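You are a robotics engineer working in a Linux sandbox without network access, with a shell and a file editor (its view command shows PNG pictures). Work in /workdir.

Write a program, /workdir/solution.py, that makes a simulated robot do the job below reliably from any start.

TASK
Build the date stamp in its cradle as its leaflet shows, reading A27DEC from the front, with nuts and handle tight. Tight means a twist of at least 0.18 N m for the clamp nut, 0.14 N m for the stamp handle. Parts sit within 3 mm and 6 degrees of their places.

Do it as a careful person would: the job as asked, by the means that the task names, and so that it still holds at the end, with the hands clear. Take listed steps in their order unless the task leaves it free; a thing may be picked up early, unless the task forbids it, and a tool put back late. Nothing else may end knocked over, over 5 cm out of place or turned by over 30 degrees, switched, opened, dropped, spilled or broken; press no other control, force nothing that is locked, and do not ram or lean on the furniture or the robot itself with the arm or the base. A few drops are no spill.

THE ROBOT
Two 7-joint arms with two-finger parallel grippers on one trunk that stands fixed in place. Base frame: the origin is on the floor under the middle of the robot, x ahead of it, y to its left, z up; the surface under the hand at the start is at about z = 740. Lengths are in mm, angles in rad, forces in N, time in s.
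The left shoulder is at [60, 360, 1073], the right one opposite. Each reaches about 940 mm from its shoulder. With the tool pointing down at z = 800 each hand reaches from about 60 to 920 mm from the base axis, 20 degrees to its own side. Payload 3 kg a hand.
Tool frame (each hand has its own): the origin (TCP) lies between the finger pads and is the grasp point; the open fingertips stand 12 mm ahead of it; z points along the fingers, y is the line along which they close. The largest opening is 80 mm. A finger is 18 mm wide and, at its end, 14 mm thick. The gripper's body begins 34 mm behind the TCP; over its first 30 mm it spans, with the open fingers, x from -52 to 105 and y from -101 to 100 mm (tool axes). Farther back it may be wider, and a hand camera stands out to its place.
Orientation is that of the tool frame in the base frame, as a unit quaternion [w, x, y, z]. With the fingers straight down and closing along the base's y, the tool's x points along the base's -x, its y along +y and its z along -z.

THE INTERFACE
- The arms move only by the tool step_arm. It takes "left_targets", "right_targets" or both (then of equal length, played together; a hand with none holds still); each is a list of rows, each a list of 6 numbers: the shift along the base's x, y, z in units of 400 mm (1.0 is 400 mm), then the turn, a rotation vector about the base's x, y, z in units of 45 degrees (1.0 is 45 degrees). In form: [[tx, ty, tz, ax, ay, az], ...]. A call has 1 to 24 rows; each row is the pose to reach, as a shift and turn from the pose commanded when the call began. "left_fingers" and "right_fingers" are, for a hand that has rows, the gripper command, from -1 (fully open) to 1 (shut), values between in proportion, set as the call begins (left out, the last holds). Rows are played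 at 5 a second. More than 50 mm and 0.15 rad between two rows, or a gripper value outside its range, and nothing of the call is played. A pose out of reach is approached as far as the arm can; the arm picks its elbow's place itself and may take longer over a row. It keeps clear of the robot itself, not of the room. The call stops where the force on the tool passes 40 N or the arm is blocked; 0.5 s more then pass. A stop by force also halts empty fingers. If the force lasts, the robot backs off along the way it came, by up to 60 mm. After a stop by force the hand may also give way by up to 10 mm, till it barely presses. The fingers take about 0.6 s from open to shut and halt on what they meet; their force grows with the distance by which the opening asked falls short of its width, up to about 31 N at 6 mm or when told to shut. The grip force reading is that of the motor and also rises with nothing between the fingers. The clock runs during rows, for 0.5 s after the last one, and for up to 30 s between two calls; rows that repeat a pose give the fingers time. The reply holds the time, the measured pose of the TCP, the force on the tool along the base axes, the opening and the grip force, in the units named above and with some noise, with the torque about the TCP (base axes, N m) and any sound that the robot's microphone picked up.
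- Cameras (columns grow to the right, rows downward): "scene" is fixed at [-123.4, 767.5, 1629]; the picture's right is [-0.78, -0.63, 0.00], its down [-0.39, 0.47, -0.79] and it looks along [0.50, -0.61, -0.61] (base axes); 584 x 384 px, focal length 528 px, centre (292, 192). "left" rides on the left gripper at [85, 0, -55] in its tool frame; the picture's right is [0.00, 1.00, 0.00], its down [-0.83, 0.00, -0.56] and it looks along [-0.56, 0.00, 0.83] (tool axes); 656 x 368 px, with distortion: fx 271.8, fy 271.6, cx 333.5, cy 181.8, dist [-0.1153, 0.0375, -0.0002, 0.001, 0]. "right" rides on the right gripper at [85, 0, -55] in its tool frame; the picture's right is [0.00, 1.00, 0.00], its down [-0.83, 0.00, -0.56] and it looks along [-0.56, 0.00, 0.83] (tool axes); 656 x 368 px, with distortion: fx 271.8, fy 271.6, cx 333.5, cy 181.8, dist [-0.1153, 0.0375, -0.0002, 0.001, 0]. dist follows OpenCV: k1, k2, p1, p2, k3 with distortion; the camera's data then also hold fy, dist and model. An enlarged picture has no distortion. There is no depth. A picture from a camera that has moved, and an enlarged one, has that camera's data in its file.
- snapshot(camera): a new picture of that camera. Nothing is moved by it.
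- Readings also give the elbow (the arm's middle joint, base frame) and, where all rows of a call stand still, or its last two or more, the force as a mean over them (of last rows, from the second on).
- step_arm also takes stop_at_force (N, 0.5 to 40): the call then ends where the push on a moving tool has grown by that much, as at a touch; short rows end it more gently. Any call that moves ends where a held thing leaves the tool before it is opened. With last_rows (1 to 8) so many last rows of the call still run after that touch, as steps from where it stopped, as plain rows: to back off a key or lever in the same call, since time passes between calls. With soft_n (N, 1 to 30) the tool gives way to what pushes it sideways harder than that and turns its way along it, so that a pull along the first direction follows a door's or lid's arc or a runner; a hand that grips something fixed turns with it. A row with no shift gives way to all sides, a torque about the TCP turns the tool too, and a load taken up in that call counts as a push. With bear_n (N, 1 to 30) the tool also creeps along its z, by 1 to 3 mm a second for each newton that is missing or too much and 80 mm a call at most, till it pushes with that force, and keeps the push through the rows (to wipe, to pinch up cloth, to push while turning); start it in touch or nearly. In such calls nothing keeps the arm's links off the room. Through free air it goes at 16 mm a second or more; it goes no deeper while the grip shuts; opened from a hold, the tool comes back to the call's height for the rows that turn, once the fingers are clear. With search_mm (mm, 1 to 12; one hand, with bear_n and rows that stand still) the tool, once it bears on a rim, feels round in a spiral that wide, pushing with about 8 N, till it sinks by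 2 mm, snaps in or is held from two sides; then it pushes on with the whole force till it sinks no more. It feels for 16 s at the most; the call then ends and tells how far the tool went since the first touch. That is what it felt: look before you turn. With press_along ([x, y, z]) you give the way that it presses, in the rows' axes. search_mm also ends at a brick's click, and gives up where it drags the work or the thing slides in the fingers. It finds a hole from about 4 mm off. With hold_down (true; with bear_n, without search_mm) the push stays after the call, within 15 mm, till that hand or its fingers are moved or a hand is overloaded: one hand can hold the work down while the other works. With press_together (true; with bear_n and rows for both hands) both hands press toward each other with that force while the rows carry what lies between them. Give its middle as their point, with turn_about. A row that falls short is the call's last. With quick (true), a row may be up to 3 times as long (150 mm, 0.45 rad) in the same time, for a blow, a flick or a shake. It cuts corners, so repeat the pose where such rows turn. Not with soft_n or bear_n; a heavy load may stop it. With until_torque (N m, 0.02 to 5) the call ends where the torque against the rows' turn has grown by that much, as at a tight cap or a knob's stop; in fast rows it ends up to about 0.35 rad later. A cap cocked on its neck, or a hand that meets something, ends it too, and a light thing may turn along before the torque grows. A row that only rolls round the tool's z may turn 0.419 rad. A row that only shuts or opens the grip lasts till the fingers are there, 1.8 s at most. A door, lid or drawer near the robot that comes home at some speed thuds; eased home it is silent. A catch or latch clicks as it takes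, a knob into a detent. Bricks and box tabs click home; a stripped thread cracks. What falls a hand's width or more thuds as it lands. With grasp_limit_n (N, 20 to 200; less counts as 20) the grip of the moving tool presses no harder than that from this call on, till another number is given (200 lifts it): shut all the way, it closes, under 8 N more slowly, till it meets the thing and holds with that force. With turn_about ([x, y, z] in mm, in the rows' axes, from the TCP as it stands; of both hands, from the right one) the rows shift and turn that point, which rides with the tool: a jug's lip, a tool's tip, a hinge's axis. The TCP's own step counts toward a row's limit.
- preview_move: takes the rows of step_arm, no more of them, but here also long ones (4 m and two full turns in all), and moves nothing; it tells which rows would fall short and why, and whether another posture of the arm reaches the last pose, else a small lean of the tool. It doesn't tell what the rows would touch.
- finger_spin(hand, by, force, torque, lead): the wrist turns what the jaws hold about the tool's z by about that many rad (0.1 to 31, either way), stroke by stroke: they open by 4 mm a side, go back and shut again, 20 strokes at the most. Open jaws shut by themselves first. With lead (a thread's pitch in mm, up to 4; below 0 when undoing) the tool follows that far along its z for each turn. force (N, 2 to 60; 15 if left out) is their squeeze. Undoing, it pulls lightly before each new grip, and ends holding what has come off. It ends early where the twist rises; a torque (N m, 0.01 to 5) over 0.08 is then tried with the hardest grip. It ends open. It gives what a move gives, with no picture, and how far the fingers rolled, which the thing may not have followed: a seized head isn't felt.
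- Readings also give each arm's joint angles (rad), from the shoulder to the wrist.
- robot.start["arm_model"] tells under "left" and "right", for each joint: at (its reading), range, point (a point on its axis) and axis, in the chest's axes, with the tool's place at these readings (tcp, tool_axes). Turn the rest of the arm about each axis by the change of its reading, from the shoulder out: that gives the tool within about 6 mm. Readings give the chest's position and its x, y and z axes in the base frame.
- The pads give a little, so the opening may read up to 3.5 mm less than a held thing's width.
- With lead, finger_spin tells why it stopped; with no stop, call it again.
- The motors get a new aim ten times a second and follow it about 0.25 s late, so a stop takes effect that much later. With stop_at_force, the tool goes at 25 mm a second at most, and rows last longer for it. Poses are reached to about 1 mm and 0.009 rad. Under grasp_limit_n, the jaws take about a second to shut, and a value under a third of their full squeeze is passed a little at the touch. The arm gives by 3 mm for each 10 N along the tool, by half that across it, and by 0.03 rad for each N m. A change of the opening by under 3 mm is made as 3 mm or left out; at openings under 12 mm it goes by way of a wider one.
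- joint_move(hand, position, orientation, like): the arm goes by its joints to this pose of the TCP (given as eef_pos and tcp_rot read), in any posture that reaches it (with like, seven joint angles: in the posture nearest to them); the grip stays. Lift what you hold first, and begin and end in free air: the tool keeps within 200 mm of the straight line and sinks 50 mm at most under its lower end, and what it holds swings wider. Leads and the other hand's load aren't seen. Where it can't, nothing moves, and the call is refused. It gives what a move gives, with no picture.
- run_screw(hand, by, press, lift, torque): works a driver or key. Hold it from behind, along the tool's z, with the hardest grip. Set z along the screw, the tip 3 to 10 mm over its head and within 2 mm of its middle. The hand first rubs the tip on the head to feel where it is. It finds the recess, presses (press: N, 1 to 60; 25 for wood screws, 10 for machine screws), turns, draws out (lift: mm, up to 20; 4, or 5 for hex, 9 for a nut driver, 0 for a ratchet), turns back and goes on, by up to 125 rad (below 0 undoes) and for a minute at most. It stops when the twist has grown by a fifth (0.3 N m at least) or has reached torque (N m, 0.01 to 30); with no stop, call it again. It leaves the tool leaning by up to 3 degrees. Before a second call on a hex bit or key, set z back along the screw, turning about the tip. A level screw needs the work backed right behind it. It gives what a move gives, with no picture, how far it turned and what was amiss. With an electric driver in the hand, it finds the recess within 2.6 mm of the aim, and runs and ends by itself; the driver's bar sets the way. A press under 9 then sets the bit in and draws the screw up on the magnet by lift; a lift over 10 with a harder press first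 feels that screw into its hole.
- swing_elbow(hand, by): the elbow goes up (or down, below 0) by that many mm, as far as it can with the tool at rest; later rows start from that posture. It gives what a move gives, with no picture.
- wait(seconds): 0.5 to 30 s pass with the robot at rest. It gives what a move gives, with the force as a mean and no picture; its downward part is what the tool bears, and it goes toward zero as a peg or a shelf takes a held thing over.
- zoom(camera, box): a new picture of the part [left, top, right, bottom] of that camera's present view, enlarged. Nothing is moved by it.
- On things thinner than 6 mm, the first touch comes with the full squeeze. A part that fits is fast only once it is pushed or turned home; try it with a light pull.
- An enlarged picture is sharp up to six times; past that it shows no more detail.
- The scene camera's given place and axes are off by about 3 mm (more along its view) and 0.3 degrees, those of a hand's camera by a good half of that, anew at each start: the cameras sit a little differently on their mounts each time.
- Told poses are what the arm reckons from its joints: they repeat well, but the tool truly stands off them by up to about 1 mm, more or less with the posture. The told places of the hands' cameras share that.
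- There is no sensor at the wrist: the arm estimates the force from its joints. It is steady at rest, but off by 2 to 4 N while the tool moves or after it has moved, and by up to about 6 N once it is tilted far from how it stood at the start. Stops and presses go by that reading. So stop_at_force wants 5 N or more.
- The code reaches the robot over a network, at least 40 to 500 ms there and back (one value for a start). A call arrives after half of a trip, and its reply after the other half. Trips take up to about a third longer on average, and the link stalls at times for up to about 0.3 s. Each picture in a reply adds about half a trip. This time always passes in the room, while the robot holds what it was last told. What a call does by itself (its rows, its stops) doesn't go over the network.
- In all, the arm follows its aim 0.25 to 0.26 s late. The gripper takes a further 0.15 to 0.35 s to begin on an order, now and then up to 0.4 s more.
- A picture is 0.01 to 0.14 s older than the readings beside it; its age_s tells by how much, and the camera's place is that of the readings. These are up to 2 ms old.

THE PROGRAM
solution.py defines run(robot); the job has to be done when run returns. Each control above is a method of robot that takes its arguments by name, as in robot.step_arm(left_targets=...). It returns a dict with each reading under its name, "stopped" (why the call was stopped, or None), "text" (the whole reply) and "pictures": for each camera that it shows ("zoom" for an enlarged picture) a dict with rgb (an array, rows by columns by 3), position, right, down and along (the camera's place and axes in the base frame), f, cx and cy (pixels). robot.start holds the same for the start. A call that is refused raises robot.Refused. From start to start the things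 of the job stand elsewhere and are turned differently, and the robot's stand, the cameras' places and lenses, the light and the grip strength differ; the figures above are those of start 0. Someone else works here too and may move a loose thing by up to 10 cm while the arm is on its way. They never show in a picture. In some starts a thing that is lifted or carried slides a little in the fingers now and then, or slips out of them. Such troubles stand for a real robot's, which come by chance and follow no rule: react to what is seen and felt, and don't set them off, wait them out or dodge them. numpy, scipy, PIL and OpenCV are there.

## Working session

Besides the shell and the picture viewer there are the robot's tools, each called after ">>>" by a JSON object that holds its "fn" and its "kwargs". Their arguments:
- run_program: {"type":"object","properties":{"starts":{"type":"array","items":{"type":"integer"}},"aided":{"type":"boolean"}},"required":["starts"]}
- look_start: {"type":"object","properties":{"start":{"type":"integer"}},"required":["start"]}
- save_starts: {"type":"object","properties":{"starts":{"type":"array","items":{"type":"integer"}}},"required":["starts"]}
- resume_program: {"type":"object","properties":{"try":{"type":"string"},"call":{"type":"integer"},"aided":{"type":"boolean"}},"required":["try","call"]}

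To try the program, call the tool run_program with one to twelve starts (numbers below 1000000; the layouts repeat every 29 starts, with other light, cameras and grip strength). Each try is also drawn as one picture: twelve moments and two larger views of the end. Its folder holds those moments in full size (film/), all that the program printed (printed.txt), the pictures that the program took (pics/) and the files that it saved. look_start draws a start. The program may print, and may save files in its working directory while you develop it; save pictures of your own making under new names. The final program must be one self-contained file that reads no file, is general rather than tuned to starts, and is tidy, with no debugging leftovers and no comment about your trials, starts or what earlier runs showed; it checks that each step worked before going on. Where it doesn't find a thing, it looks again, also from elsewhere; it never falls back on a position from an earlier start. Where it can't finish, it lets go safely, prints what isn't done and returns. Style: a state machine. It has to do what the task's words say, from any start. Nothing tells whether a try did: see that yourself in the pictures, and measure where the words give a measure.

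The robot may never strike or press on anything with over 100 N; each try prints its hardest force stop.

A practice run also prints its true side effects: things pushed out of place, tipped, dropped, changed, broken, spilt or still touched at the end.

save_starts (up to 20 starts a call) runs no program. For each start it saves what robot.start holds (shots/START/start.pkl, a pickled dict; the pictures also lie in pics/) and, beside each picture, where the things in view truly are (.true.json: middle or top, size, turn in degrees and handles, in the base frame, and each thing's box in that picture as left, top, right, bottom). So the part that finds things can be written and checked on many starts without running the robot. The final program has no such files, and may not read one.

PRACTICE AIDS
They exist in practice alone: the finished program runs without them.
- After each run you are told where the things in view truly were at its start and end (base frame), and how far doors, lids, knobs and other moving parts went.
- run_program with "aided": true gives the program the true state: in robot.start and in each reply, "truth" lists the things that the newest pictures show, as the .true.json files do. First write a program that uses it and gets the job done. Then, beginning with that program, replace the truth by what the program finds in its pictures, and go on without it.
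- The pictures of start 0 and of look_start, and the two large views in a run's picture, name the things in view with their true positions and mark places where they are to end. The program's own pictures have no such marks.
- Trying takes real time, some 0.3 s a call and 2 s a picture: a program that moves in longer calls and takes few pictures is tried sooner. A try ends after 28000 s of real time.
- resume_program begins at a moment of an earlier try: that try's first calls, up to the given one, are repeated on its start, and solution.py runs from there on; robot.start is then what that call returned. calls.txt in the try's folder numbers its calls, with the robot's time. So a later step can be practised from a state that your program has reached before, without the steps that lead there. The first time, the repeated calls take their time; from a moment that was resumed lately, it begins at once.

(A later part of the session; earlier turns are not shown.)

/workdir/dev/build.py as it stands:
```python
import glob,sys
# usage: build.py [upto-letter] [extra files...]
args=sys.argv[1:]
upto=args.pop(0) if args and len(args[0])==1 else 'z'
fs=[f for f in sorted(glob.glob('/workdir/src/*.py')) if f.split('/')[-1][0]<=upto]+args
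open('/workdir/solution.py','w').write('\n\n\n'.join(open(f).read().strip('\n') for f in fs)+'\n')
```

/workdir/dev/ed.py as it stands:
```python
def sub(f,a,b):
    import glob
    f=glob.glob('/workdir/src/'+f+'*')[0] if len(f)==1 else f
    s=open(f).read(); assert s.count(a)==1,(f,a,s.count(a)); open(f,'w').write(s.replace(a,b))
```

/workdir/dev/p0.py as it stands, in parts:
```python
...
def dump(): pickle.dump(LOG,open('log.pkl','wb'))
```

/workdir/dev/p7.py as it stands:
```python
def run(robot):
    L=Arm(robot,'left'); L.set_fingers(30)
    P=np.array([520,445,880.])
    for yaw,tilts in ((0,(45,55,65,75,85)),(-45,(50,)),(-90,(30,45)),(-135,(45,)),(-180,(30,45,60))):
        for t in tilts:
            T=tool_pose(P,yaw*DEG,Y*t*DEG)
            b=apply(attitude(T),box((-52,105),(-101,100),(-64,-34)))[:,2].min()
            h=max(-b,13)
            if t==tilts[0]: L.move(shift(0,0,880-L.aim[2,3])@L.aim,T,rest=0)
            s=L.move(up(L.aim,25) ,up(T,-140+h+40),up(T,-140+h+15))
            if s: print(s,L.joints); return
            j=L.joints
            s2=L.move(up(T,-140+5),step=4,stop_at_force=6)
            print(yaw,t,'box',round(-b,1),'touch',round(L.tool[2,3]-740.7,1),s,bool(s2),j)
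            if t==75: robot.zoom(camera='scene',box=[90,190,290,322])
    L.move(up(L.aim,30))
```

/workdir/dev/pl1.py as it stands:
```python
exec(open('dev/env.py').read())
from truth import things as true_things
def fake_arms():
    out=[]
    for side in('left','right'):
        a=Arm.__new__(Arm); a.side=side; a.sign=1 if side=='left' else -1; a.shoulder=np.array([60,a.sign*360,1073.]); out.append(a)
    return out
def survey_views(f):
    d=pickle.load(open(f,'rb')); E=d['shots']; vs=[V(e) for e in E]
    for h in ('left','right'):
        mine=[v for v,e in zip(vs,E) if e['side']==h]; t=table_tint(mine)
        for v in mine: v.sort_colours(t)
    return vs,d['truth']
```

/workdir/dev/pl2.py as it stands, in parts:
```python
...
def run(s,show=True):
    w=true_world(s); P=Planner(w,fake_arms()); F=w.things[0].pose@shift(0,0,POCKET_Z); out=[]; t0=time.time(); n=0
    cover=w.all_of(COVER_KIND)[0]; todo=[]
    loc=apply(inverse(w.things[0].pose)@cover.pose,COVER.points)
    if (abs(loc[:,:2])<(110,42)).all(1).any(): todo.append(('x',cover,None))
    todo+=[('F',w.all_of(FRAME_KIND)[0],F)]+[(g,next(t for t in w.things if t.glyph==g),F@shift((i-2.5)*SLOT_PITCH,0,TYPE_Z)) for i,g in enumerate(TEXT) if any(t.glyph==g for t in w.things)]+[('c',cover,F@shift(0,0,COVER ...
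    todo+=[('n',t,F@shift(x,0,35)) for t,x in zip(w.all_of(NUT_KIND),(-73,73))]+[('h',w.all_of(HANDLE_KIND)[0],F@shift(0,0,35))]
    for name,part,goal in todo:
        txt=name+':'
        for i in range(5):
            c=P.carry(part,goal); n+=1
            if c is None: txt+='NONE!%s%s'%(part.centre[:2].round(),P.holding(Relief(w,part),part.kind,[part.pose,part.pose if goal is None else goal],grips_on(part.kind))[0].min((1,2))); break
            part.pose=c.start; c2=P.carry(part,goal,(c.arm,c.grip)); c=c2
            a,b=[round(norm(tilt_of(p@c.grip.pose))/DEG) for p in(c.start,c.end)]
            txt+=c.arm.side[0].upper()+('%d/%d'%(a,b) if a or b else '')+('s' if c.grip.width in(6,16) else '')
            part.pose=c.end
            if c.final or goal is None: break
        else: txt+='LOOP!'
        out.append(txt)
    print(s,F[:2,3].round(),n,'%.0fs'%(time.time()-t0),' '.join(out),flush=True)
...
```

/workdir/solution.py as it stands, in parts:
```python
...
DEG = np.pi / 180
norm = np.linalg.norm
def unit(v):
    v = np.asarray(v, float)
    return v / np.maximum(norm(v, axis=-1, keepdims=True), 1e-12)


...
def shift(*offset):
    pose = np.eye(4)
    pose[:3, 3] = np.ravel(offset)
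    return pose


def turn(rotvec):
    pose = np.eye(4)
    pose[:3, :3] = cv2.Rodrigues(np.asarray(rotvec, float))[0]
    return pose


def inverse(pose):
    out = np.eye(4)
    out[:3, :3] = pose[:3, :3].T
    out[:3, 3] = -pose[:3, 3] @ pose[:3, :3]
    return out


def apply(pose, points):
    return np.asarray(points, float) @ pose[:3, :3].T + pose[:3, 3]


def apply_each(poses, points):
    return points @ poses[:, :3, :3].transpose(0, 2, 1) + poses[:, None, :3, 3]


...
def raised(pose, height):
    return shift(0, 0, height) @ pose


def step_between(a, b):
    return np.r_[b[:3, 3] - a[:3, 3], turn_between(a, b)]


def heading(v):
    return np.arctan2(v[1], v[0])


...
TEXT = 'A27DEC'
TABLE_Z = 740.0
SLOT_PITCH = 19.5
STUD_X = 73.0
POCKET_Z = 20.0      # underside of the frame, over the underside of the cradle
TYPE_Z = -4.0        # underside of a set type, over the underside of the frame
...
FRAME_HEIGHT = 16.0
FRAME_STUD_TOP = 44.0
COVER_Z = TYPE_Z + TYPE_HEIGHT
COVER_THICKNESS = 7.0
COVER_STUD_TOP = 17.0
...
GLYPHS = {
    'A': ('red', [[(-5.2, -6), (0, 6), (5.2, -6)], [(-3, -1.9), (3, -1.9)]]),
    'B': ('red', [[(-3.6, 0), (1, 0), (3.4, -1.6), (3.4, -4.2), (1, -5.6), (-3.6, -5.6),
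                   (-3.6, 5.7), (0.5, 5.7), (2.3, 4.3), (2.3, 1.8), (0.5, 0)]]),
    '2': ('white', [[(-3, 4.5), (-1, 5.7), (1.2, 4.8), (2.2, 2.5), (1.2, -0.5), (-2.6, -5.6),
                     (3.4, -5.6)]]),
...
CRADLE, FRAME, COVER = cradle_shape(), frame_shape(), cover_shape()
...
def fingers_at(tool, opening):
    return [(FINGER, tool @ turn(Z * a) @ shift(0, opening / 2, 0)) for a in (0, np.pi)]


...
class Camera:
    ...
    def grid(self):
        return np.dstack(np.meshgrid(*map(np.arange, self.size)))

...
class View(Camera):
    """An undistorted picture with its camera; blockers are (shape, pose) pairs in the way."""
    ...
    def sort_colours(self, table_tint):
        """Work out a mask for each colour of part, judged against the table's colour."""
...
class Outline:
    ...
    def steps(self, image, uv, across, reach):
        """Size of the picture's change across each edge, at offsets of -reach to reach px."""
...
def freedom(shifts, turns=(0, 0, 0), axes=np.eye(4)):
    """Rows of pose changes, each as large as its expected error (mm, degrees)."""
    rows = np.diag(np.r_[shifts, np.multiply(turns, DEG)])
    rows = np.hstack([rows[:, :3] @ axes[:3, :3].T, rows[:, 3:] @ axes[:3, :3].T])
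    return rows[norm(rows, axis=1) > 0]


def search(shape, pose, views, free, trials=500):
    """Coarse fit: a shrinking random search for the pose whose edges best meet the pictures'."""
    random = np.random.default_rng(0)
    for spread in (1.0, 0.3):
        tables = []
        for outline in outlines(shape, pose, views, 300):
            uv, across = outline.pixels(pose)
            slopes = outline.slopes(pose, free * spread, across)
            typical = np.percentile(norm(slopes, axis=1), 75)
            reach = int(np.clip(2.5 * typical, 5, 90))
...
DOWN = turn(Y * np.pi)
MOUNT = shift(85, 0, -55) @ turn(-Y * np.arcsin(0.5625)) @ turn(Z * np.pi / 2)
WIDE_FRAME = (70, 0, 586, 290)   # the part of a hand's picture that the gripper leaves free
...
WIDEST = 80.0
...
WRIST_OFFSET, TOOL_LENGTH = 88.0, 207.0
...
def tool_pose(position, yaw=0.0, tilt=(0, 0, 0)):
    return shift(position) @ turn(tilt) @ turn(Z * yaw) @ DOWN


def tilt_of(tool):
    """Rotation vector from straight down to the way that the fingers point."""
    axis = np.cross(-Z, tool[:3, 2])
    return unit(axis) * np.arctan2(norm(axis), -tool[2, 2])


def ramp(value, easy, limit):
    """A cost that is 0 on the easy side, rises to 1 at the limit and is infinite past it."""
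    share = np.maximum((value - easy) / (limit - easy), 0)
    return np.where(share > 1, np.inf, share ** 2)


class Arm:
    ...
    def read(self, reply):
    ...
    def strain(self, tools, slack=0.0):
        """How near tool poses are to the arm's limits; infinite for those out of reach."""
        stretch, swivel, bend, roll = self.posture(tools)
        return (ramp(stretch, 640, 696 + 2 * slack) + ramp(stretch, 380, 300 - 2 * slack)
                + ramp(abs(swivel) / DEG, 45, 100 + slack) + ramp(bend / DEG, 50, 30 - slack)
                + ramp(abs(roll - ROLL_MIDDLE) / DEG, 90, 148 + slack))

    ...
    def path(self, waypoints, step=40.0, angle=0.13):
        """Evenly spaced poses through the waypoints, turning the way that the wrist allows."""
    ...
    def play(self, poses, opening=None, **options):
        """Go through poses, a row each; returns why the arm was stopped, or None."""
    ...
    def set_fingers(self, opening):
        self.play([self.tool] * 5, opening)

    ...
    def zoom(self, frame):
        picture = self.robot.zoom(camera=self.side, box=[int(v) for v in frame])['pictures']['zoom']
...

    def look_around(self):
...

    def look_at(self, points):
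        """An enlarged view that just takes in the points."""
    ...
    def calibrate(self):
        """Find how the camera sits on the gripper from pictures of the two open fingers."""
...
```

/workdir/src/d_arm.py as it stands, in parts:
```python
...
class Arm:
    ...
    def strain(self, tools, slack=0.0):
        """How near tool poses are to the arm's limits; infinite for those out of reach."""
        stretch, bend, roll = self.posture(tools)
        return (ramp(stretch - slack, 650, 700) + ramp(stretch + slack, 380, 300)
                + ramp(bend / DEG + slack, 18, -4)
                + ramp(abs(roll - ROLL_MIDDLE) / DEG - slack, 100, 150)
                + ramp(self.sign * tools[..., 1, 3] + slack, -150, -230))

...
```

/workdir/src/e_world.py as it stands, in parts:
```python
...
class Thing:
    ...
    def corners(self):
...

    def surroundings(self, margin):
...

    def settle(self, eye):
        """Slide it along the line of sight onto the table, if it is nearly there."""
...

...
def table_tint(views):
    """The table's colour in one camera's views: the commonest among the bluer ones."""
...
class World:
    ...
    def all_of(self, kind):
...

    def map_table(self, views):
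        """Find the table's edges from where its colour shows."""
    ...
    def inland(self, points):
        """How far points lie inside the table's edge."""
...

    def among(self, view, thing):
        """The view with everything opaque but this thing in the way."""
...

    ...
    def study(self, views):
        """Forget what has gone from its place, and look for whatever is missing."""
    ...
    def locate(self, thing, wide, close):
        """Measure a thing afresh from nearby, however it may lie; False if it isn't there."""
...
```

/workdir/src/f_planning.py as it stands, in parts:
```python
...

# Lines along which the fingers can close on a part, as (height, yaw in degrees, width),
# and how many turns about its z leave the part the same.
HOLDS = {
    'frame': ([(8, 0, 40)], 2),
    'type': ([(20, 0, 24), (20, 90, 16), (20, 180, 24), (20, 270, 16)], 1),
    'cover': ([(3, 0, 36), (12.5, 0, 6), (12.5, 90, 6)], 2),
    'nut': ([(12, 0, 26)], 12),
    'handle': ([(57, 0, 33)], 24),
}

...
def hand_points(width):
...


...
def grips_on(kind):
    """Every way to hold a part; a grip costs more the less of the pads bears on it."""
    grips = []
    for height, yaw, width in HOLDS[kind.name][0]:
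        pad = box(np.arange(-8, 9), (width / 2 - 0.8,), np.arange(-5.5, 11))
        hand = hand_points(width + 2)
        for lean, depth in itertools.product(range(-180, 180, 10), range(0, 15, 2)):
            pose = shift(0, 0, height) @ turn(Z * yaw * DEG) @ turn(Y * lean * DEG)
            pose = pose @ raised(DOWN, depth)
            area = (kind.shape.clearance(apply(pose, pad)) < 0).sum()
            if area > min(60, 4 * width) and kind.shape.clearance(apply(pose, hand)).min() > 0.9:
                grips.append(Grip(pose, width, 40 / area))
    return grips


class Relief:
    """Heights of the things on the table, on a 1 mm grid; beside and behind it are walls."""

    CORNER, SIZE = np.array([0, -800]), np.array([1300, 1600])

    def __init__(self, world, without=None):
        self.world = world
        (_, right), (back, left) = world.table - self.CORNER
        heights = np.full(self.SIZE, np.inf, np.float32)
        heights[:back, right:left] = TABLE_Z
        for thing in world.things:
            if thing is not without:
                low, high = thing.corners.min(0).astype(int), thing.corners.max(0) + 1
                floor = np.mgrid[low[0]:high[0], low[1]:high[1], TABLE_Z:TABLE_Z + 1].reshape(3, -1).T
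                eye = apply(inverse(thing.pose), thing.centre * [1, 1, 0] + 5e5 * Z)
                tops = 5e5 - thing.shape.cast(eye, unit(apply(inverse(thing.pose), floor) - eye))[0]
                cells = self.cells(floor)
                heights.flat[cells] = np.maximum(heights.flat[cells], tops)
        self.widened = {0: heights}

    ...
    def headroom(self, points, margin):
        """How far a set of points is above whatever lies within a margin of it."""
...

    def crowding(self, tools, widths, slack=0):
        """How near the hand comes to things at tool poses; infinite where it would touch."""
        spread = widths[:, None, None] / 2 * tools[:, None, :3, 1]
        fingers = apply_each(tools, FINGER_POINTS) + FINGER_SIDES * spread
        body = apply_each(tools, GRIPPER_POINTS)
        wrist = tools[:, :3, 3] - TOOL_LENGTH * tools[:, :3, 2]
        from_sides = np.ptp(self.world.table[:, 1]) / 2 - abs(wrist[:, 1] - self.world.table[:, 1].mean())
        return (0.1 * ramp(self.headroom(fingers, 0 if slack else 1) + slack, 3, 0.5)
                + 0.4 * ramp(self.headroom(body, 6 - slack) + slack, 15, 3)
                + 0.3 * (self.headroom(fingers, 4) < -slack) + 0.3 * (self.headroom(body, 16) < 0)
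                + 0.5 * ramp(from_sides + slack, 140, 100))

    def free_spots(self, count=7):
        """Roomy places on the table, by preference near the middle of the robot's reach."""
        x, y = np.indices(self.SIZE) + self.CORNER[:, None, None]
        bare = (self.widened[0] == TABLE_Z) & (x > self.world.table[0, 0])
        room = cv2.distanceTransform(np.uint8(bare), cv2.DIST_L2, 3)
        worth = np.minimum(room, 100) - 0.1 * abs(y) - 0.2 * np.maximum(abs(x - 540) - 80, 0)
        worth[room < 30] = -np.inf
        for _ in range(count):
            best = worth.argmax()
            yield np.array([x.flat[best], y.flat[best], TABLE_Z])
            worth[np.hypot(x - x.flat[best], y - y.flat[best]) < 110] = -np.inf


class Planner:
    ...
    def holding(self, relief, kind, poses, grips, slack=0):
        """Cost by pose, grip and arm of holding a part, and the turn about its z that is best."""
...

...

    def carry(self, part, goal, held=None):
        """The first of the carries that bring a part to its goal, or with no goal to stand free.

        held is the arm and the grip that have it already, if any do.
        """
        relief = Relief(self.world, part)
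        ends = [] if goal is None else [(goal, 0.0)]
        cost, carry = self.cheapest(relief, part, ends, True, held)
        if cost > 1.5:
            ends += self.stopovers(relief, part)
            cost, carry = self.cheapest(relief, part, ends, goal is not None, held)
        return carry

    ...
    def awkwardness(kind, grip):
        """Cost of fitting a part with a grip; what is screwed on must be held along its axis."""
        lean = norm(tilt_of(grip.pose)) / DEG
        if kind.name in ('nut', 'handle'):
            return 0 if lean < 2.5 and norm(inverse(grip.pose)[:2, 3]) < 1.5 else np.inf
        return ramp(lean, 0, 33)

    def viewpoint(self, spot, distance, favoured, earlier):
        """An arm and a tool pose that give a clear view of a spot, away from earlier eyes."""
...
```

```bash
cd /workdir && python3 - <<'E'
exec(open('dev/ed.py').read())
sub('d',"ramp(stretch - slack, 650, 700)","1.5 * ramp(stretch - slack, 650, 710)")
sub('f',"""# Lines along which the fingers can close on a part, as (height, yaw in degrees, width),
# and how many turns about its z leave the part the same.
HOLDS = {
    'frame': ([(8, 0, 40)], 2),
    'type': ([(20, 0, 24), (20, 90, 16), (20, 180, 24), (20, 270, 16)], 1),
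    'cover': ([(3, 0, 36), (12.5, 0, 6), (12.5, 90, 6)], 2),
    'nut': ([(12, 0, 26)], 12),
    'handle': ([(57, 0, 33)], 24),
}""","""# Lines along which the fingers can close on a part, as (x, z, yaw in degrees, width),
# and how many turns about its z leave the part the same.
HOLDS = {
    'frame': ([(0, 8, 0, 40), (STUD_X, 28, 90, 8), (STUD_X, 28, 270, 8)], 2),
    'type': ([(0, 20, 0, 24), (0, 20, 90, 16), (0, 20, 180, 24), (0, 20, 270, 16)], 1),
    'cover': ([(0, 3, 0, 36), (0, 12.5, 0, 6), (0, 12.5, 90, 6)], 2),
    'nut': ([(0, 12, 0, 26)], 12),
    'handle': ([(0, 57, 0, 33)], 24),
}""")
sub('f',"for height, yaw, width in HOLDS","for x, z, yaw, width in HOLDS")
sub('f',"""            pose = shift(0, 0, height) @ turn(Z * yaw * DEG) @ turn(Y * lean * DEG)
            pose = pose @ raised(DOWN, depth)
""","""            pose = shift(x, 0, z) @ turn(Z * yaw * DEG) @ turn(Y * lean * DEG) @ raised(DOWN, depth)
""")
sub('f',"Grip(pose, width, 40 / area))","Grip(pose, width, 40 / area + x / 60))")
sub('f',"""        return ramp(lean, 0, 33)
""","""        return ramp(lean, 0, 33) + ramp(abs(grip.pose[0, 3]), 15, 40)
""")
sub('f',"""    def __init__(self, world, without=None):""","""    def __init__(self, world, without=None, besides=()):""")
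sub('f',"""        for thing in world.things:
            if thing is not without:""","""        for thing in (*world.things, *besides):
            if thing is not without:""")
sub('f',"""    def carry(self, part, goal, held=None):""","""    def hemmed_in(self, part, later):
        \"\"\"Whether things that are to come later would make a part much harder to take.\"\"\"
        now, then = (self.holding(Relief(self.world, part, besides), part.kind, [part.pose],
                                  grips_on(part.kind))[0].min() for besides in ((), later))
        return then > now + 0.4

    def carry(self, part, goal, held=None):""")
s=open('dev/pl2.py').read()
s=s.replace("    todo+=[('F'","""    ghosts=[Thing(FRAME_KIND,F),Thing(COVER_KIND,F@shift(0,0,28)),Thing(NUT_KIND,F@shift(73,0,35)),Thing(NUT_KIND,F@shift(-73,0,35))]
    todo+=[('x'+(t.glyph or t.kind.name[0]),t,None) for t in w.things if t.kind.name in('type','nut','handle') and (t.glyph or 'A') in TEXT and norm(t.centre-F[:3,3])<220 and P.hemmed_in(t,ghosts)]
    todo+=[('F'""")
open('dev/pl2.py','w').write(s)
E
cat > src/g_job.py <<'E'
# ---------------------------------------------------------------------------
# The job
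# ---------------------------------------------------------------------------

HOVER = 55.0          # height from which a part is seen last before it is taken
TOUCH_N = 8
MOST_TRIES = 16       # for one step of the leaflet
NEARLY_HOME = 1.7     # height under which a nut or the handle counts as run down


class State(enum.Enum):
    PREPARE = enum.auto()
    SURVEY = enum.auto()
    CHOOSE = enum.auto()
    SEARCH = enum.auto()
    INSPECT = enum.auto()
    PICK = enum.auto()
    CARRY = enum.auto()
    SET_DOWN = enum.auto()
    FIT = enum.auto()
    VERIFY = enum.auto()
    GAUGE = enum.auto()
    SPIN = enum.auto()
    RECOVER = enum.auto()
    REVIEW = enum.auto()
    GIVE_UP = enum.auto()
    FINISH = enum.auto()


class Setback(Exception):
    """Something was seen or felt that was not as it should be."""


def expect(condition, otherwise):
    if not condition:
        raise Setback(otherwise)


class Seat:
    """Where a part belongs on its base, and the height over that at which the two first meet."""

    def __init__(self, name, kind, base=None, offset=(0, 0, 0), entry=0, glyph=None, pitch=0, twist=0):
        self.name, self.kind, self.glyph = name, kind, glyph
        self.base, self.offset, self.entry = base, shift(offset), entry
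        self.pitch, self.twist = pitch, twist
        self.part = None

    @property
    def pose(self):
        return (self.base.part or self.base).pose @ self.offset


class Step:
    def __init__(self, verb, seat):
        self.verb, self.seat = verb, seat
        self.done, self.tries = False, 0


def leaflet_steps(cradle):
    """The leaflet's steps. Both nuts are run down before either is tight, or the cover tips."""
    frame = Seat('type frame', FRAME_KIND, cradle, (0, 0, POCKET_Z), 10)
    types = [Seat(f'type {glyph}', TYPE_KINDS[GLYPHS[glyph][0]], frame,
                  ((slot - 2.5) * SLOT_PITCH, 0, TYPE_Z), FRAME_HEIGHT - TYPE_Z, glyph)
             for slot, glyph in enumerate(TEXT)]
    cover = Seat('clear cover', COVER_KIND, frame, (0, 0, COVER_Z), FRAME_STUD_TOP - COVER_Z)
    top = COVER_Z + COVER_THICKNESS
    nuts = [Seat(f'{side} clamp nut', NUT_KIND, frame, (x, 0, top), FRAME_STUD_TOP - top,
                 pitch=1.25, twist=0.18) for side, x in (('right', STUD_X), ('left', -STUD_X))]
    handle = Seat('stamp handle', HANDLE_KIND, cover, (0, 0, COVER_THICKNESS),
                  COVER_STUD_TOP - COVER_THICKNESS, pitch=1.0, twist=0.14)
    return [*(Step('fit', seat) for seat in (frame, *types, cover)),
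            *(Step(verb, nut) for nut in nuts for verb in ('fit', 'run down')),
            *(Step('tighten', nuts[k]) for k in (1, 0, 1)),
            *(Step(verb, handle) for verb in ('fit', 'run down', 'tighten'))]


class Job:
    """The state machine: each state is the method of its name, which returns the next state."""

    def __init__(self, robot):
        self.robot = robot
        self.arms = [Arm(robot, side) for side in ('left', 'right')]
        self.world = World()
        self.planner = Planner(self.world, self.arms)
        self.cradle = Seat('cradle', CRADLE_KIND)
        self.steps = leaflet_steps(self.cradle)
        self.seats = [step.seat for step in self.steps if step.verb == 'fit']
        self.step = self.steps[0]
        self.arm = self.arms[0]   # the one at work; the other waits at its home
        self.part = None          # the part in work
        self.grip = None          # how the arm has that part, while it does
        self.route = None         # the carry that is under way
        self.lost_at = None       # where a part went missing
        self.cleared = []         # parts that were moved out of the way
        self.eyes = []            # where the camera has looked from during this step
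        self.surveys = 0
        self.tight = False        # whether the last spin ended on the twist asked for

    def run(self):
        state = State.PREPARE
        while state:
            try:
                state = getattr(self, state.name.lower())()
            except (Setback, self.robot.Refused) as setback:
                print(f'{self.step.verb} the {self.step.seat.name}: {setback}')
                self.step.tries += 1
                self.planner.whim += 0.1
                state = {State.GIVE_UP: State.FINISH, State.FINISH: None}.get(
                    state, State.RECOVER if self.step.tries < MOST_TRIES else State.GIVE_UP)
        undone = [f'{step.verb} the {step.seat.name}' for step in self.steps if not step.done]
        print(f'Not done: {", ".join(dict.fromkeys(undone))}.' if undone else 'The stamp is built.')

    # ----- moving and looking

    def move(self, *waypoints, **options):
        stopped = self.arm.move(*waypoints, **options)
        expect(not stopped, stopped)

    def feel_to(self, tool):
        """Go slowly to a pose or a touch; returns the height of the tool over that pose."""
        self.arm.move(tool, step=4, stop_at_force=TOUCH_N)
        return self.arm.tool[2, 3] - tool[2, 3]

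    def travel(self, target, opening=None):
        """Go to a pose, high enough to pass over everything on the way."""
        points = hand_points(max(self.arm.opening, opening or 0))
        if self.grip:
            points = np.vstack([points, apply(inverse(self.grip.pose), self.part.shape.points)])
        way = np.array(self.arm.path([target], step=15))
        swept = apply_each(way, points)
        room = np.minimum(Relief(self.world, self.grip and self.part).headroom(swept, 18, False),
                          swept[..., 2].min(1) - TABLE_Z - 40)
        level = (way[:, 2, 3] - room).max() + 12
        if level > self.arm.tool[2, 3] + 2:
            self.move(raised(self.arm.tool, level - self.arm.tool[2, 3]), step=25)
        over = raised(target, max(level - target[2, 3], 0))
        self.move(over, target, step=30 if self.grip else 40, opening=opening)

    def use(self, arm):
        if arm is not self.arm:
            self.travel(self.arm.home)
            self.arm = arm

    def go_and_look(self, spot, distance):
        """Bring a camera over a spot from a fresh side, and take in what lies round it."""
        choice = self.planner.viewpoint(spot, distance, self.arm, self.eyes)
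        expect(choice, 'no camera can be brought to see it')
        self.use(choice[0])
        self.travel(choice[1], WIDEST)
        wide = self.arm.look_around()
        self.eyes.append(wide.eye)
        self.world.study([wide])
        return wide

    def view_of(self, thing, margin=8):
        return self.world.among(self.arm.look_at(thing.surroundings(margin)), thing)

    def find_work(self):
        """Measure where the stamp stands for this camera, and move all of its parts along."""
        anchor = self.seats[0].part or self.cradle.part
        pose, score = fit(anchor.shape, anchor.pose, [self.view_of(anchor)],
                          freedom((1.2, 1.2, 1.2), (0, 0, 0.6)))
        expect(score > 0.3, f'the {anchor.kind.name} is not seen in its place')
        correction = pose @ inverse(anchor.pose)
        for seat in (self.cradle, *self.seats):
            if seat.part:
                seat.part.pose = correction @ seat.part.pose

    def is_holding(self):
        return bool(self.grip) and -4 < self.arm.opening - self.grip.width < 2

    def measure_grip(self):
        """See how the part sits in the fingers; returns how far its corners have moved there."""
        expect(self.is_holding(), 'the part has slipped out of the fingers')
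        part, tool = self.part, self.arm.tool
        part.pose = tool @ inverse(self.grip.pose)
        before, view = part.corners, self.view_of(part, 12)
        fits = [fit(part.shape, part.pose, [view], freedom(shifts, turns, tool))
                for shifts, turns in (((1, 0.4, 1), (0.3, 1, 0.5)), ((5, 0.5, 5), (1, 8, 2)))]
        part.pose, score = fits[fits[1][1] > fits[0][1] + 0.04]
        expect(score > 0.3, 'the part is not seen clearly in the fingers')
        self.grip = self.grip._replace(pose=inverse(part.pose) @ tool)
        return norm(part.corners - before, axis=1).max()

    def let_go(self):
        self.part.pose = self.arm.tool @ inverse(self.grip.pose)
        self.arm.set_fingers(self.grip.width + 2 * FINGER_GAP)
        self.grip = None
        self.move(raised(self.arm.tool, HOVER), step=15)

    def candidate(self):
        """The loose part that suits the present step; a type whose character is unread may."""
        seat = self.step.seat
        parts = [part for part in self.world.all_of(seat.kind)
                 if not part.fixed and part.glyph in (seat.glyph, None)]
        return min(parts, default=None, key=lambda part: (
            part.glyph != seat.glyph, part is not self.part, norm(part.centre - seat.pose[:3, 3])))

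    def in_the_way(self):
        """A part that lies on the cradle, or that the growing stamp would put out of reach."""
        later = [Thing(seat.kind, seat.pose) for seat in self.seats[:-1]]
        for part in self.world.things:
            if (part.kind.name in HOLDS and not part.fixed and part not in self.cleared
                    and part is not self.candidate() and part.glyph in (*TEXT, None)):
                points = abs(apply(inverse(self.cradle.part.pose) @ part.pose, part.shape.points))
                distance = (points[:, :2] - CRADLE.corners.max(0)[:2]).max(1).min()
                if distance < 0 or (distance < 110 and not self.seats[0].part
                                    and self.planner.hemmed_in(part, later)):
                    return part
        return None

    def goal(self):
        """Where the part in work is to go; None if it is only to be stood up or moved aside."""
        seat = self.step.seat
        wanted = self.part is self.candidate() and self.part.glyph == seat.glyph
        return seat.pose if wanted else None

    def reopen(self, seat):
        """Take note that a part is not in its seat after all."""
        self.lost_at = seat.part.centre
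        self.world.things.remove(seat.part)
        seat.part = None
        for step in self.steps:
            step.done &= step.seat is not seat

    def check_seat(self, seat, play=0.0):
        """Measure a part on its seat, up to some play over it; returns its height there."""
        part = seat.part
        view = self.view_of(part)
        free = freedom((0.8, 0.8, 1.5), (0.8, 0.4, 1), part.pose)
        starts = [part.pose]
        if seat.pitch:
            free = freedom((0.8, 0.8, 2), (0.6, 0.6, 8))
            starts = [part.pose, part.pose @ turn(Z * 15 * DEG)]
        pose, score = max((fit(part.shape, start, [view], free) for start in starts),
                          key=lambda found: found[1])
        miss = step_between(seat.pose, pose)
        askew = norm(miss[3:]) if not seat.pitch else np.arccos(min(pose[2, 2], 1))
        if score < 0.3 or norm(miss[:2]) > 2.2 or not -2.5 < miss[2] < 2.5 + play or askew > 5 * DEG:
            self.reopen(seat)
            raise Setback(f'the {seat.name} does not sit as it should')
        part.pose = seat.pose if seat.glyph else pose
        return miss[2]

    # ----- the states

    def prepare(self):
        for self.arm in self.arms:
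            self.move(self.arm.home, opening=WIDEST)
            if not self.arm.calibrate():
                self.move(shift(200, -60 * self.arm.sign, 0) @ self.arm.home)
                self.arm.calibrate()
                self.move(self.arm.home)
        return State.SURVEY

    def survey(self):
        """Look over the whole table from above, each time from other places."""
        if self.world.table is not None:
            self.travel(self.arm.home)
        views, aside = [], (0, 60, 30)[self.surveys % 3]
        self.surveys += 1
        for self.arm in self.arms:
            own = []
            for x, y, tilt in ((490, 360, 21), (620, 360, 5), (620, 120, 5), (490, 120, 21)):
                eye = (x - aside / 2, self.arm.sign * (y - aside), 1140)
                tool = tool_pose(eye, 0, Y * (tilt - aside / 12) * DEG) @ shift(-MOUNT[:3, 3])
                self.move(tool, opening=WIDEST)
                own.append(self.arm.zoom(WIDE_FRAME))
            self.move(self.arm.home)
            self.arm.table_tint = table_tint(own)
            views += [view.sort_colours(self.arm.table_tint) for view in own]
        if self.world.table is None:
            self.world.map_table(views)
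        self.world.study(views)
        if not self.cradle.part:
            expect(self.world.all_of(CRADLE_KIND), 'the cradle is not seen')
            cradle, = self.world.all_of(CRADLE_KIND)
            if cradle.pose[0, 1] < 0:
                cradle.pose = cradle.pose @ turn(Z * np.pi)
            self.go_and_look(cradle.centre, 230)
            cradle.pose, score = fit(CRADLE, cradle.pose, [self.view_of(cradle)],
                                     freedom((2.5, 2.5, 1.5), (0, 0, 1)))
            expect(score > 0.3, 'the cradle is not seen clearly')
            self.cradle.part = cradle
        return State.CHOOSE

    def choose(self):
        """Take up the first step that isn't done, and the part that has to be moved for it."""
        step = next((step for step in self.steps if not step.done), None)
        if step is None:
            return State.REVIEW
        if step is not self.step:
            self.step, self.eyes, self.tight, self.planner.whim = step, [], False, 0.0
        step.tries += 0.5
        if step.tries > MOST_TRIES:
            return State.GIVE_UP
        if self.lost_at is not None:
            return State.SEARCH
        if step.verb != 'fit':
            return State.GAUGE
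        self.part = self.in_the_way() or self.candidate()
        if self.part is None:
            step.tries += 3
            return State.SURVEY
        return State.INSPECT

    def search(self):
        """Look round the place where a part went missing, from up to three sides."""
        spot, self.lost_at = np.r_[self.lost_at[:2], TABLE_Z + 10], None
        known = len(self.world.things)
        for distance in (270, 320, 320):
            self.go_and_look(spot, distance)
            if len(self.world.things) > known:
                break
        return State.CHOOSE

    def inspect(self):
        """See from nearby how the part lies, and plan how to move it."""
        part = self.part
        wide = self.go_and_look(part.centre, 160 + 0.6 * part.kind.radius)
        if part not in self.world.things:
            if len(self.world.all_of(part.kind)) < part.kind.count:
                self.lost_at = part.centre
            return State.CHOOSE
        if not self.world.locate(part, wide, self.arm.look_at(part.surroundings(14))):
            self.world.things.remove(part)
            self.lost_at = part.centre
            return State.CHOOSE
        if part is not (self.in_the_way() or self.candidate()):
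            return State.CHOOSE
        expect(part.glyph or part.kind.name != 'type' or part.pose[2, 2] < 0.9,
               'its character cannot be read from here')
        self.route = self.planner.carry(part, self.goal())
        expect(self.route, f'the {part.kind.name} cannot be taken as it lies')
        part.pose = self.route.start
        return State.PICK

    def pick(self):
        part, grip = self.part, self.route.grip
        self.use(self.route.arm)
        self.travel(raised(part.pose @ grip.pose, HOVER), grip.width + 2 * FINGER_GAP)
        tips = (2, 0.6) if part.kind is COVER_KIND else (0, 0)
        pose, score = fit(part.shape, part.pose, [self.view_of(part)],
                          np.vstack([freedom((1.3, 1.3, 1.2), (0, 0, 0.5 + 30 / part.kind.radius)),
                                     freedom((0, 0, 0), (*tips, 0), part.pose)]))
        expect(score > 0.65 * part.score and norm(step_between(part.pose, pose)[:3]) < 4,
               f'the {part.kind.name} is not as it was last seen')
        part.pose = pose
        grasp = pose @ grip.pose
        back = shift(16 * unit(Z - grasp[2, 1] * grasp[:3, 1])) @ grasp
        expect(self.feel_to(back) < 2.5 and self.feel_to(grasp) < 2.5, 'the fingers met something')
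        self.arm.set_fingers(0)
        self.grip = grip
        expect(self.is_holding(), 'the fingers did not close on the part as they should')
        self.move(raised(self.arm.tool, 40), step=10)
        self.measure_grip()
        return State.CARRY

    def carry(self):
        """Bring the part over its seat or a stopover, as suits the way that it is held."""
        self.route = self.planner.carry(self.part, self.goal(), (self.arm, self.grip))
        expect(self.route, 'there is no place to bring it as it is held')
        gap = self.step.seat.entry + 14 if self.route.final else 25
        self.travel(raised(self.route.end @ self.grip.pose, gap))
        if self.measure_grip() > 1.5:
            self.step.tries += 0.5
            expect(self.step.tries < MOST_TRIES, 'the part keeps sliding in the fingers')
            return State.CARRY
        return State.FIT if self.route.final else State.SET_DOWN

    def set_down(self):
        height = self.feel_to(raised(self.route.end @ self.grip.pose, -2)) - 2
        expect(height < 4, 'the part met something before the table')
        self.let_go()
        self.part.settle(self.part.centre + Z)
        self.cleared.append(self.part)
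        return State.CHOOSE

    def fit(self):
        """Lower the part onto its seat, feeling round for the way in if it catches."""
        seat, arm = self.step.seat, self.arm
        way_round = inverse(seat.pose) @ self.route.end
        self.find_work()
        home = seat.pose @ way_round @ self.grip.pose
        self.feel_to(raised(home, seat.entry + 3))
        lands = seat.entry - 1 if seat.pitch else 0
        height = self.feel_to(raised(home, lands - 5)) - 5
        if height > 2.5 and self.is_holding():
            arm.play([arm.tool] * 3, bear_n=TOUCH_N, search_mm=3, press_along=[0, 0, -1])
            height = arm.tool[2, 3] - home[2, 3] - lands
        expect(self.is_holding(), 'the part has slipped out of the fingers')
        expect(abs(height) < 2.5, 'it did not go home')
        if not seat.pitch:
            self.let_go()
        seat.part, self.part.fixed = self.part, True
        self.part.pose = raised(seat.pose, lands)
        return State.SPIN if seat.pitch else State.VERIFY

    def verify(self):
        self.find_work()
        self.check_seat(self.step.seat)
        self.step.done = True
        return State.CHOOSE

    def gauge(self):
        """See how far down its stud a nut or the handle is, and take hold again if need be."""
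        step, seat = self.step, self.step.seat
        self.part = seat.part
        grip = axial_grip(seat.kind)
        tool = tool_pose(apply(self.part.pose, grip.pose[:3, 3]))
        self.use(min(self.arms, key=lambda arm: arm.strain(tool) + 0.3 * (arm is not self.arm)))
        self.travel(raised(tool, 45), grip.width + 2 * FINGER_GAP)
        self.find_work()
        height = self.check_seat(seat, seat.entry)
        expect(height < NEARLY_HOME or not self.tight, 'it is tight before it is down')
        step.done = {'fit': True, 'run down': height < NEARLY_HOME, 'tighten': self.tight}[step.verb]
        if step.done:
            return State.CHOOSE
        tool = tool_pose(apply(self.part.pose, grip.pose[:3, 3]))
        expect(self.feel_to(raised(tool, 16)) < 2.5 and self.feel_to(tool) < 2.5,
               'the fingers met something')
        step.tries += 1
        return State.SPIN if step.tries < MOST_TRIES else State.GIVE_UP

    def spin(self):
        seat, arm = self.step.seat, self.arm
        height = self.part.pose[2, 3] - seat.pose[2, 3]
        turns = (height - NEARLY_HOME + 0.5) / seat.pitch
        options = {}
        if self.step.verb == 'tighten':
            turns, options = 3, {'torque': 1.7 * seat.twist}
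        before, self.grip = arm.tool[2, 3], None
        reply = arm.read(self.robot.finger_spin(hand=arm.side, by=float(np.clip(2 * np.pi * turns, 1, 31)),
                                                lead=seat.pitch, **options))
        self.part.pose = raised(self.part.pose, arm.tool[2, 3] - before)
        why = reply['stopped'] or ''
        slipped_at = re.search(r'about ([\d.]+) N m', why)
        self.tight = bool(options) and ('torque asked for' in why or bool(
            slipped_at and float(slipped_at.group(1)) > 1.4 * seat.twist))
        return State.GAUGE

    def recover(self):
        """Get the hand clear, and go on from what it still holds."""
        if not self.cradle.part:
            return State.SURVEY
        if self.grip and not self.is_holding():
            self.lost_at = self.arm.tool[:3, 3]
            self.world.things.remove(self.part)
            self.arm.set_fingers(max(self.arm.opening, self.grip.width) + 2 * FINGER_GAP)
            self.grip = None
        self.travel(self.arm.tool)
        if self.step.verb == 'fit' and self.step.seat.part:
            return State.GAUGE if self.step.seat.pitch else State.VERIFY
        return State.CARRY if self.grip else State.CHOOSE

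    def review(self):
        """Check every part of the finished stamp once more."""
        self.eyes = []
        self.go_and_look(self.seats[0].part.centre + 20 * Z, 220)
        self.find_work()
        for seat in self.seats:
            self.check_seat(seat)
        return State.FINISH

    def give_up(self):
        if self.is_holding():
            route = self.planner.carry(self.part, None, (self.arm, self.grip))
            if route:
                self.travel(raised(route.end @ self.grip.pose, 25))
            self.feel_to(raised(self.arm.tool, TABLE_Z - self.arm.tool[2, 3]))
            self.let_go()
        self.grip = None
        return State.FINISH

    def finish(self):
        if self.world.table is not None:
            self.travel(self.arm.home)


def run(robot):
    Job(robot).run()
E
python3 - <<'E'
exec(open('/workdir/dev/ed.py').read())
sub('f',"""class Relief:
    \"\"\"Heights of the things on the table, on a 1 mm grid; beside and behind it are walls.\"\"\"
""","""def axial_grip(kind):
    return min((grip for grip in grips_on(kind) if grip.pose[2, 2] < -0.999 and grip.pose[2, 3] > 15),
               key=lambda grip: grip.cost)


class Relief:
    \"\"\"Heights of the things on the table, on a 1 mm grid.\"\"\"
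""")
sub('f',"""        (_, right), (back, left) = world.table - self.CORNER
        heights = np.full(self.SIZE, np.inf, np.float32)
        heights[:back, right:left] = TABLE_Z
""","""        heights = np.full(self.SIZE, TABLE_Z, np.float32)
""")
sub('f',"""        wrist = tools[:, :3, 3] - TOOL_LENGTH * tools[:, :3, 2]
        from_sides = np.ptp(self.world.table[:, 1]) / 2 - abs(wrist[:, 1] - self.world.table[:, 1].mean())
""","""        wrist = tools[:, :3, 3] - TOOL_LENGTH * tools[:, :3, 2]
        from_walls = np.minimum(self.from_walls(wrist) - 100, self.from_walls(body).min(-1))
""")
sub('f',"""                + 0.5 * ramp(from_sides + slack, 140, 100))
""","""                + 0.5 * ramp(from_walls + slack, 40, 0))

    def from_walls(self, points):
        \"\"\"Distance from the table's sides and back, beyond which the room may be in the way.\"\"\"
        (_, right), (back, left) = self.world.table
        return np.min([points[..., 1] - right, left - points[..., 1], back - points[..., 0]], axis=0)
""")
sub('f',"""(x > self.world.table[0, 0])""","""(self.world.inland(np.dstack([x, y])) > 0)""")
sub('g',"""        room = np.minimum(Relief(self.world, self.grip and self.part).headroom(swept, 18, False),
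                          swept[..., 2].min(1) - TABLE_Z - 40)
        level = (way[:, 2, 3] - room).max() + 12
""","""        relief = Relief(self.world, self.grip and self.part)
        from_walls = relief.from_walls(swept).min(1)
        if from_walls.min() < min(*from_walls[[0, -1]], 10) - 5:
            tight = way[from_walls.argmin()]
            inward = shift(-45 * Y * np.sign(tight[1, 3]))
            for stage in (inward @ self.arm.tool, inward @ target):
                self.travel(stage, opening)
        room = np.minimum(relief.headroom(swept, 18), swept[..., 2].min(1) - TABLE_Z - 40)
        level = (way[:, 2, 3] - room).max() + 12
""")
sub('g',"""way = np.array(self.arm.path([target], step=15))""","""way = np.array([self.arm.tool, *self.arm.path([target], step=15)])""")
E
cat > dev/dbg.py <<'E'
import pickle,time as _t,traceback as _tb
np.set_printoptions(suppress=True,precision=2,linewidth=200)
_K=np.array([1,1,1,57.3,57.3,57.3]); _F=open('trace.txt','w'); _N=[0]; _CL=[0]; _J=[None]; _TR={}
def _log(*a): print(*a,file=_F,flush=True)
def _desc(T): return np.r_[T[:3,3],heading(T[:3,0])/DEG,np.arccos(np.clip(T[2,2],-1,1))/DEG].round(1)
def _wrap(cls,name,after=None,before=None):
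    f=getattr(cls,name)
    def g(self,*a,**k):
        b=before(self,*a,**k) if before else None
        r=f(self,*a,**k)
        if after: after(self,r,b,*a,**k)
        return r
    setattr(cls,name,g)
def _read(self,r,b,reply):
    _CL[0]=reply.get('clock',0)
    ex=[l for l in reply.get('text','').split('\n') if l and not l.startswith(('left','right','chest','clock')) and 'stop_at_force' not in l and 'push on the tool' not in l]
    if ex and _CL[0]>0: _log('      R',' | '.join(ex)[:260],'open',self.opening)
_wrap(Arm,'read',_read)
def _zoom(self,frame):
    r=self.robot.zoom(camera=self.side, box=[int(v) for v in frame]); picture=r['pictures']['zoom']; j=_J[0]
    _N[0]+=1
    pickle.dump(dict(side=self.side,c=picture,tool=self.tool,mount=self.mount,opening=self.opening,tint=self.table_tint,truth=r.get('truth'),table=j and j.world.table,
        things=j and [(KINDS.index(t.kind),t.pose,t.glyph,t.fixed,t is j.part) for t in j.world.things]),open('v%03d.pkl'%_N[0],'wb'))
    return View(picture, self.tool @ self.mount, fingers_at(self.tool, self.opening))
Arm.zoom=_zoom
_fit=fit; _Q=[0]
def fit(shape,pose,views,free):
    p,s=_fit(shape,pose,views,free)
    if not _Q[0]: _log('    v%d'%_N[0],next((k.name for k in KINDS if k.shape is shape),'?'),step_between(pose,p)*_K,round(s,2))
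    return p,s
def _q(self,*a,**k): _Q[0]+=1; return list(self.things)
def _study(self,r,b,*a):
    _Q[0]-=1
    for t in b:
        if t not in self.things: _log('    v%d gone'%_N[0],t.kind.name,t.glyph,_desc(t.pose))
    for t in self.things:
        if t not in b: _log('    v%d new'%_N[0],t.kind.name,t.glyph,_desc(t.pose),round(t.score,2))
_wrap(World,'study',_study,_q)
def _loc(self,r,b,t,*a): _Q[0]-=1; _log('    v%d locate'%_N[0],r,t.kind.name,t.glyph,_desc(t.pose),round(t.score,2))
_wrap(World,'locate',_loc,_q)
_wrap(Planner,'carry',lambda s,c,b,*a,**k:_log('    plan',c and (c.arm.side,c.grip.width,'lean',round(norm(tilt_of(c.grip.pose))/DEG,1),str(c.grip.pose[:3,3]),'tilts',[round(norm(tilt_of(p@c.grip.pose))/DEG) for p in(c.start,c.end)],str(_desc(c.end)),bool(c.final)),'%.0fs'%(_t.process_time()-b)),lambda *a,**k:_t.process_time())
_wrap(Job,'feel_to',lambda s,r,b,T:_log('    feel',step_between(T,s.arm.tool)*_K))
_wrap(Job,'check_seat',lambda s,r,b,seat,*a:_log('    seat',seat.name,round(r,2),step_between(seat.pose,seat.part.pose)[:2]))
def _state(name):
    f=getattr(Job,name)
    def g(self):
        _J[0]=self
        if name!='choose': _log('%.0f'%_CL[0],name.upper(),self.step.verb,self.step.seat.name,self.arm.side,self.step.tries)
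        try: return f(self)
        except Setback as e: _log('  !!',e,'open',self.arm.opening,_desc(self.arm.tool)); raise
        except Exception: _log(_tb.format_exc()); raise
    setattr(Job,name,g)
for _s in State: _state(_s.name.lower())
E
python3 dev/build.py dev/dbg.py; python3 -m pyflakes solution.py 2>/dev/null | head; export OMP_NUM_THREADS=1; (python3 dev/pl2.py 8 19 21 > /tmp/o1 2>&1 &  python3 dev/pl2.py 25 27 > /tmp/o2 2>&1; wait; cat /tmp/o1 /tmp/o2 )
```

```text
8 [736.  26.] 15 46s F:R20/20L A:L 2:L 7:L20/20sL D:L E:L C:L c:L n:R20/20L n:R h:R34/50L
19 [736. -24.] 16 54s xA:L20/20 F:R A:L 2:L 7:RsR D:R E:L C:LsR c:Rs n:R n:R h:R22/16R44/40R
21 [736. -24.] 17 41s x:R11/0s xA:L30/30s xn:R20/20 F:R A:L 2:L 7:R D:R E:RsR C:LsR c:R n:R n:R h:R44/40R
25 [736.  26.] 17 63s x:R xn:R20/20 F:L A:L 2:L 7:LsL D:L E:R C:L c:R n:RL n:R h:R16/16R44/40L
27 [736. -74.] 17 43s x:R5/0 xD:R10/10 F:R A:R 2:R 7:L30/30sR D:R E:LsR C:L10/10sR c:R n:R n:R h:R34/50R
```

>>> {"fn": "run_program", "kwargs": {"starts": [0]}}

```text
start 0: the program ran to its end; ended at 524 s after 307 calls; force stops 0; side effects: none; picture: runs/020_start0/film.png
truly, at the start (base frame, mm): type frame middle [476.0, -179.0, 762.0], turned 81.0 degrees; letter a type middle [723.0, 314.0, 756.0], turned -130.0 degrees; figure two type middle [520.0, 26.0, 756.0], turned -26.0 degrees; figure seven type middle [448.0, -22.0, 756.0], turned 172.0 degrees; letter d type middle [726.0, 161.0, 756.0], turned -143.0 degrees; letter e type middle [455.0, 88.0, 756.0], turned 67.0 degrees; letter c type middle [542.0, -143.0, 756.0], turned 112.0 degrees; clear cover middle [557.0, -459.0, 759.0], turned 113.0 degrees; clamp nut middle [724.0, -193.0, 749.0], turned 29.0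 degrees; clamp nut middle [628.0, -234.0, 749.0], turned -110.0 degrees; stamp handle middle [790.0, -415.0, 755.0], turned 85.0 degrees; cover rest middle [540.0, -388.0, 746.0], turned -58.0 degrees; letter b type middle [640.0, 230.0, 762.0], turned -90.0 degrees; figure four type middle [520.0, 170.0, 762.0], turned -90.0 degrees; figure three type middle [520.0, 210.0, 762.0], turned -90.0 degrees; letter holder middle [640.0, 190.0, 749.0], turned -90.0 degrees
truly, at the end (base frame, mm): type frame middle [635.0, -75.0, 782.0], turned 90.0 degrees; letter a type middle [636.0, -27.0, 772.0], turned -90.0 degrees; figure two type middle [636.0, -46.0, 772.0], turned -90.0 degrees; figure seven type middle [636.0, -65.0, 772.0], turned -90.0 degrees; letter d type middle [636.0, -85.0, 772.0], turned -90.0 degrees; letter e type middle [636.0, -105.0, 772.0], turned -90.0 degrees; letter c type middle [636.0, -124.0, 772.0], turned -90.0 degrees; clear cover middle [636.0, -75.0, 796.0], turned 90.0 degrees; clamp nut middle [724.0, -193.0, 749.0], turned 29.0 degrees; clamp nut middle [628.0, -234.0, 749.0], turned -110.0 degrees; stamp handle middle [790.0, -415.0, 755.0], turned 85.0 degrees; cover rest middle [540.0, -388.0, 746.0], turned -58.0 degrees; figure three type middle [520.0, 210.0, 762.0], turned -90.0 degrees; figure four type middle [520.0, 170.0, 762.0], turned -90.0 degrees; figure holder middle [520.0, 190.0, 749.0], turned -90.0 degrees; letter b type middle [640.0, 230.0, 762.0], turned -90.0 degrees
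fit the clear cover: the clear cover does not sit as it should
Not done: fit the clear cover, fit the right clamp nut, run down the right clamp nut, fit the left clamp nut, run down the left clamp nut, tighten the left clamp nut, tighten the right clamp nut, fit the stamp handle, run down the stamp handle, tighten the stamp handle.
```

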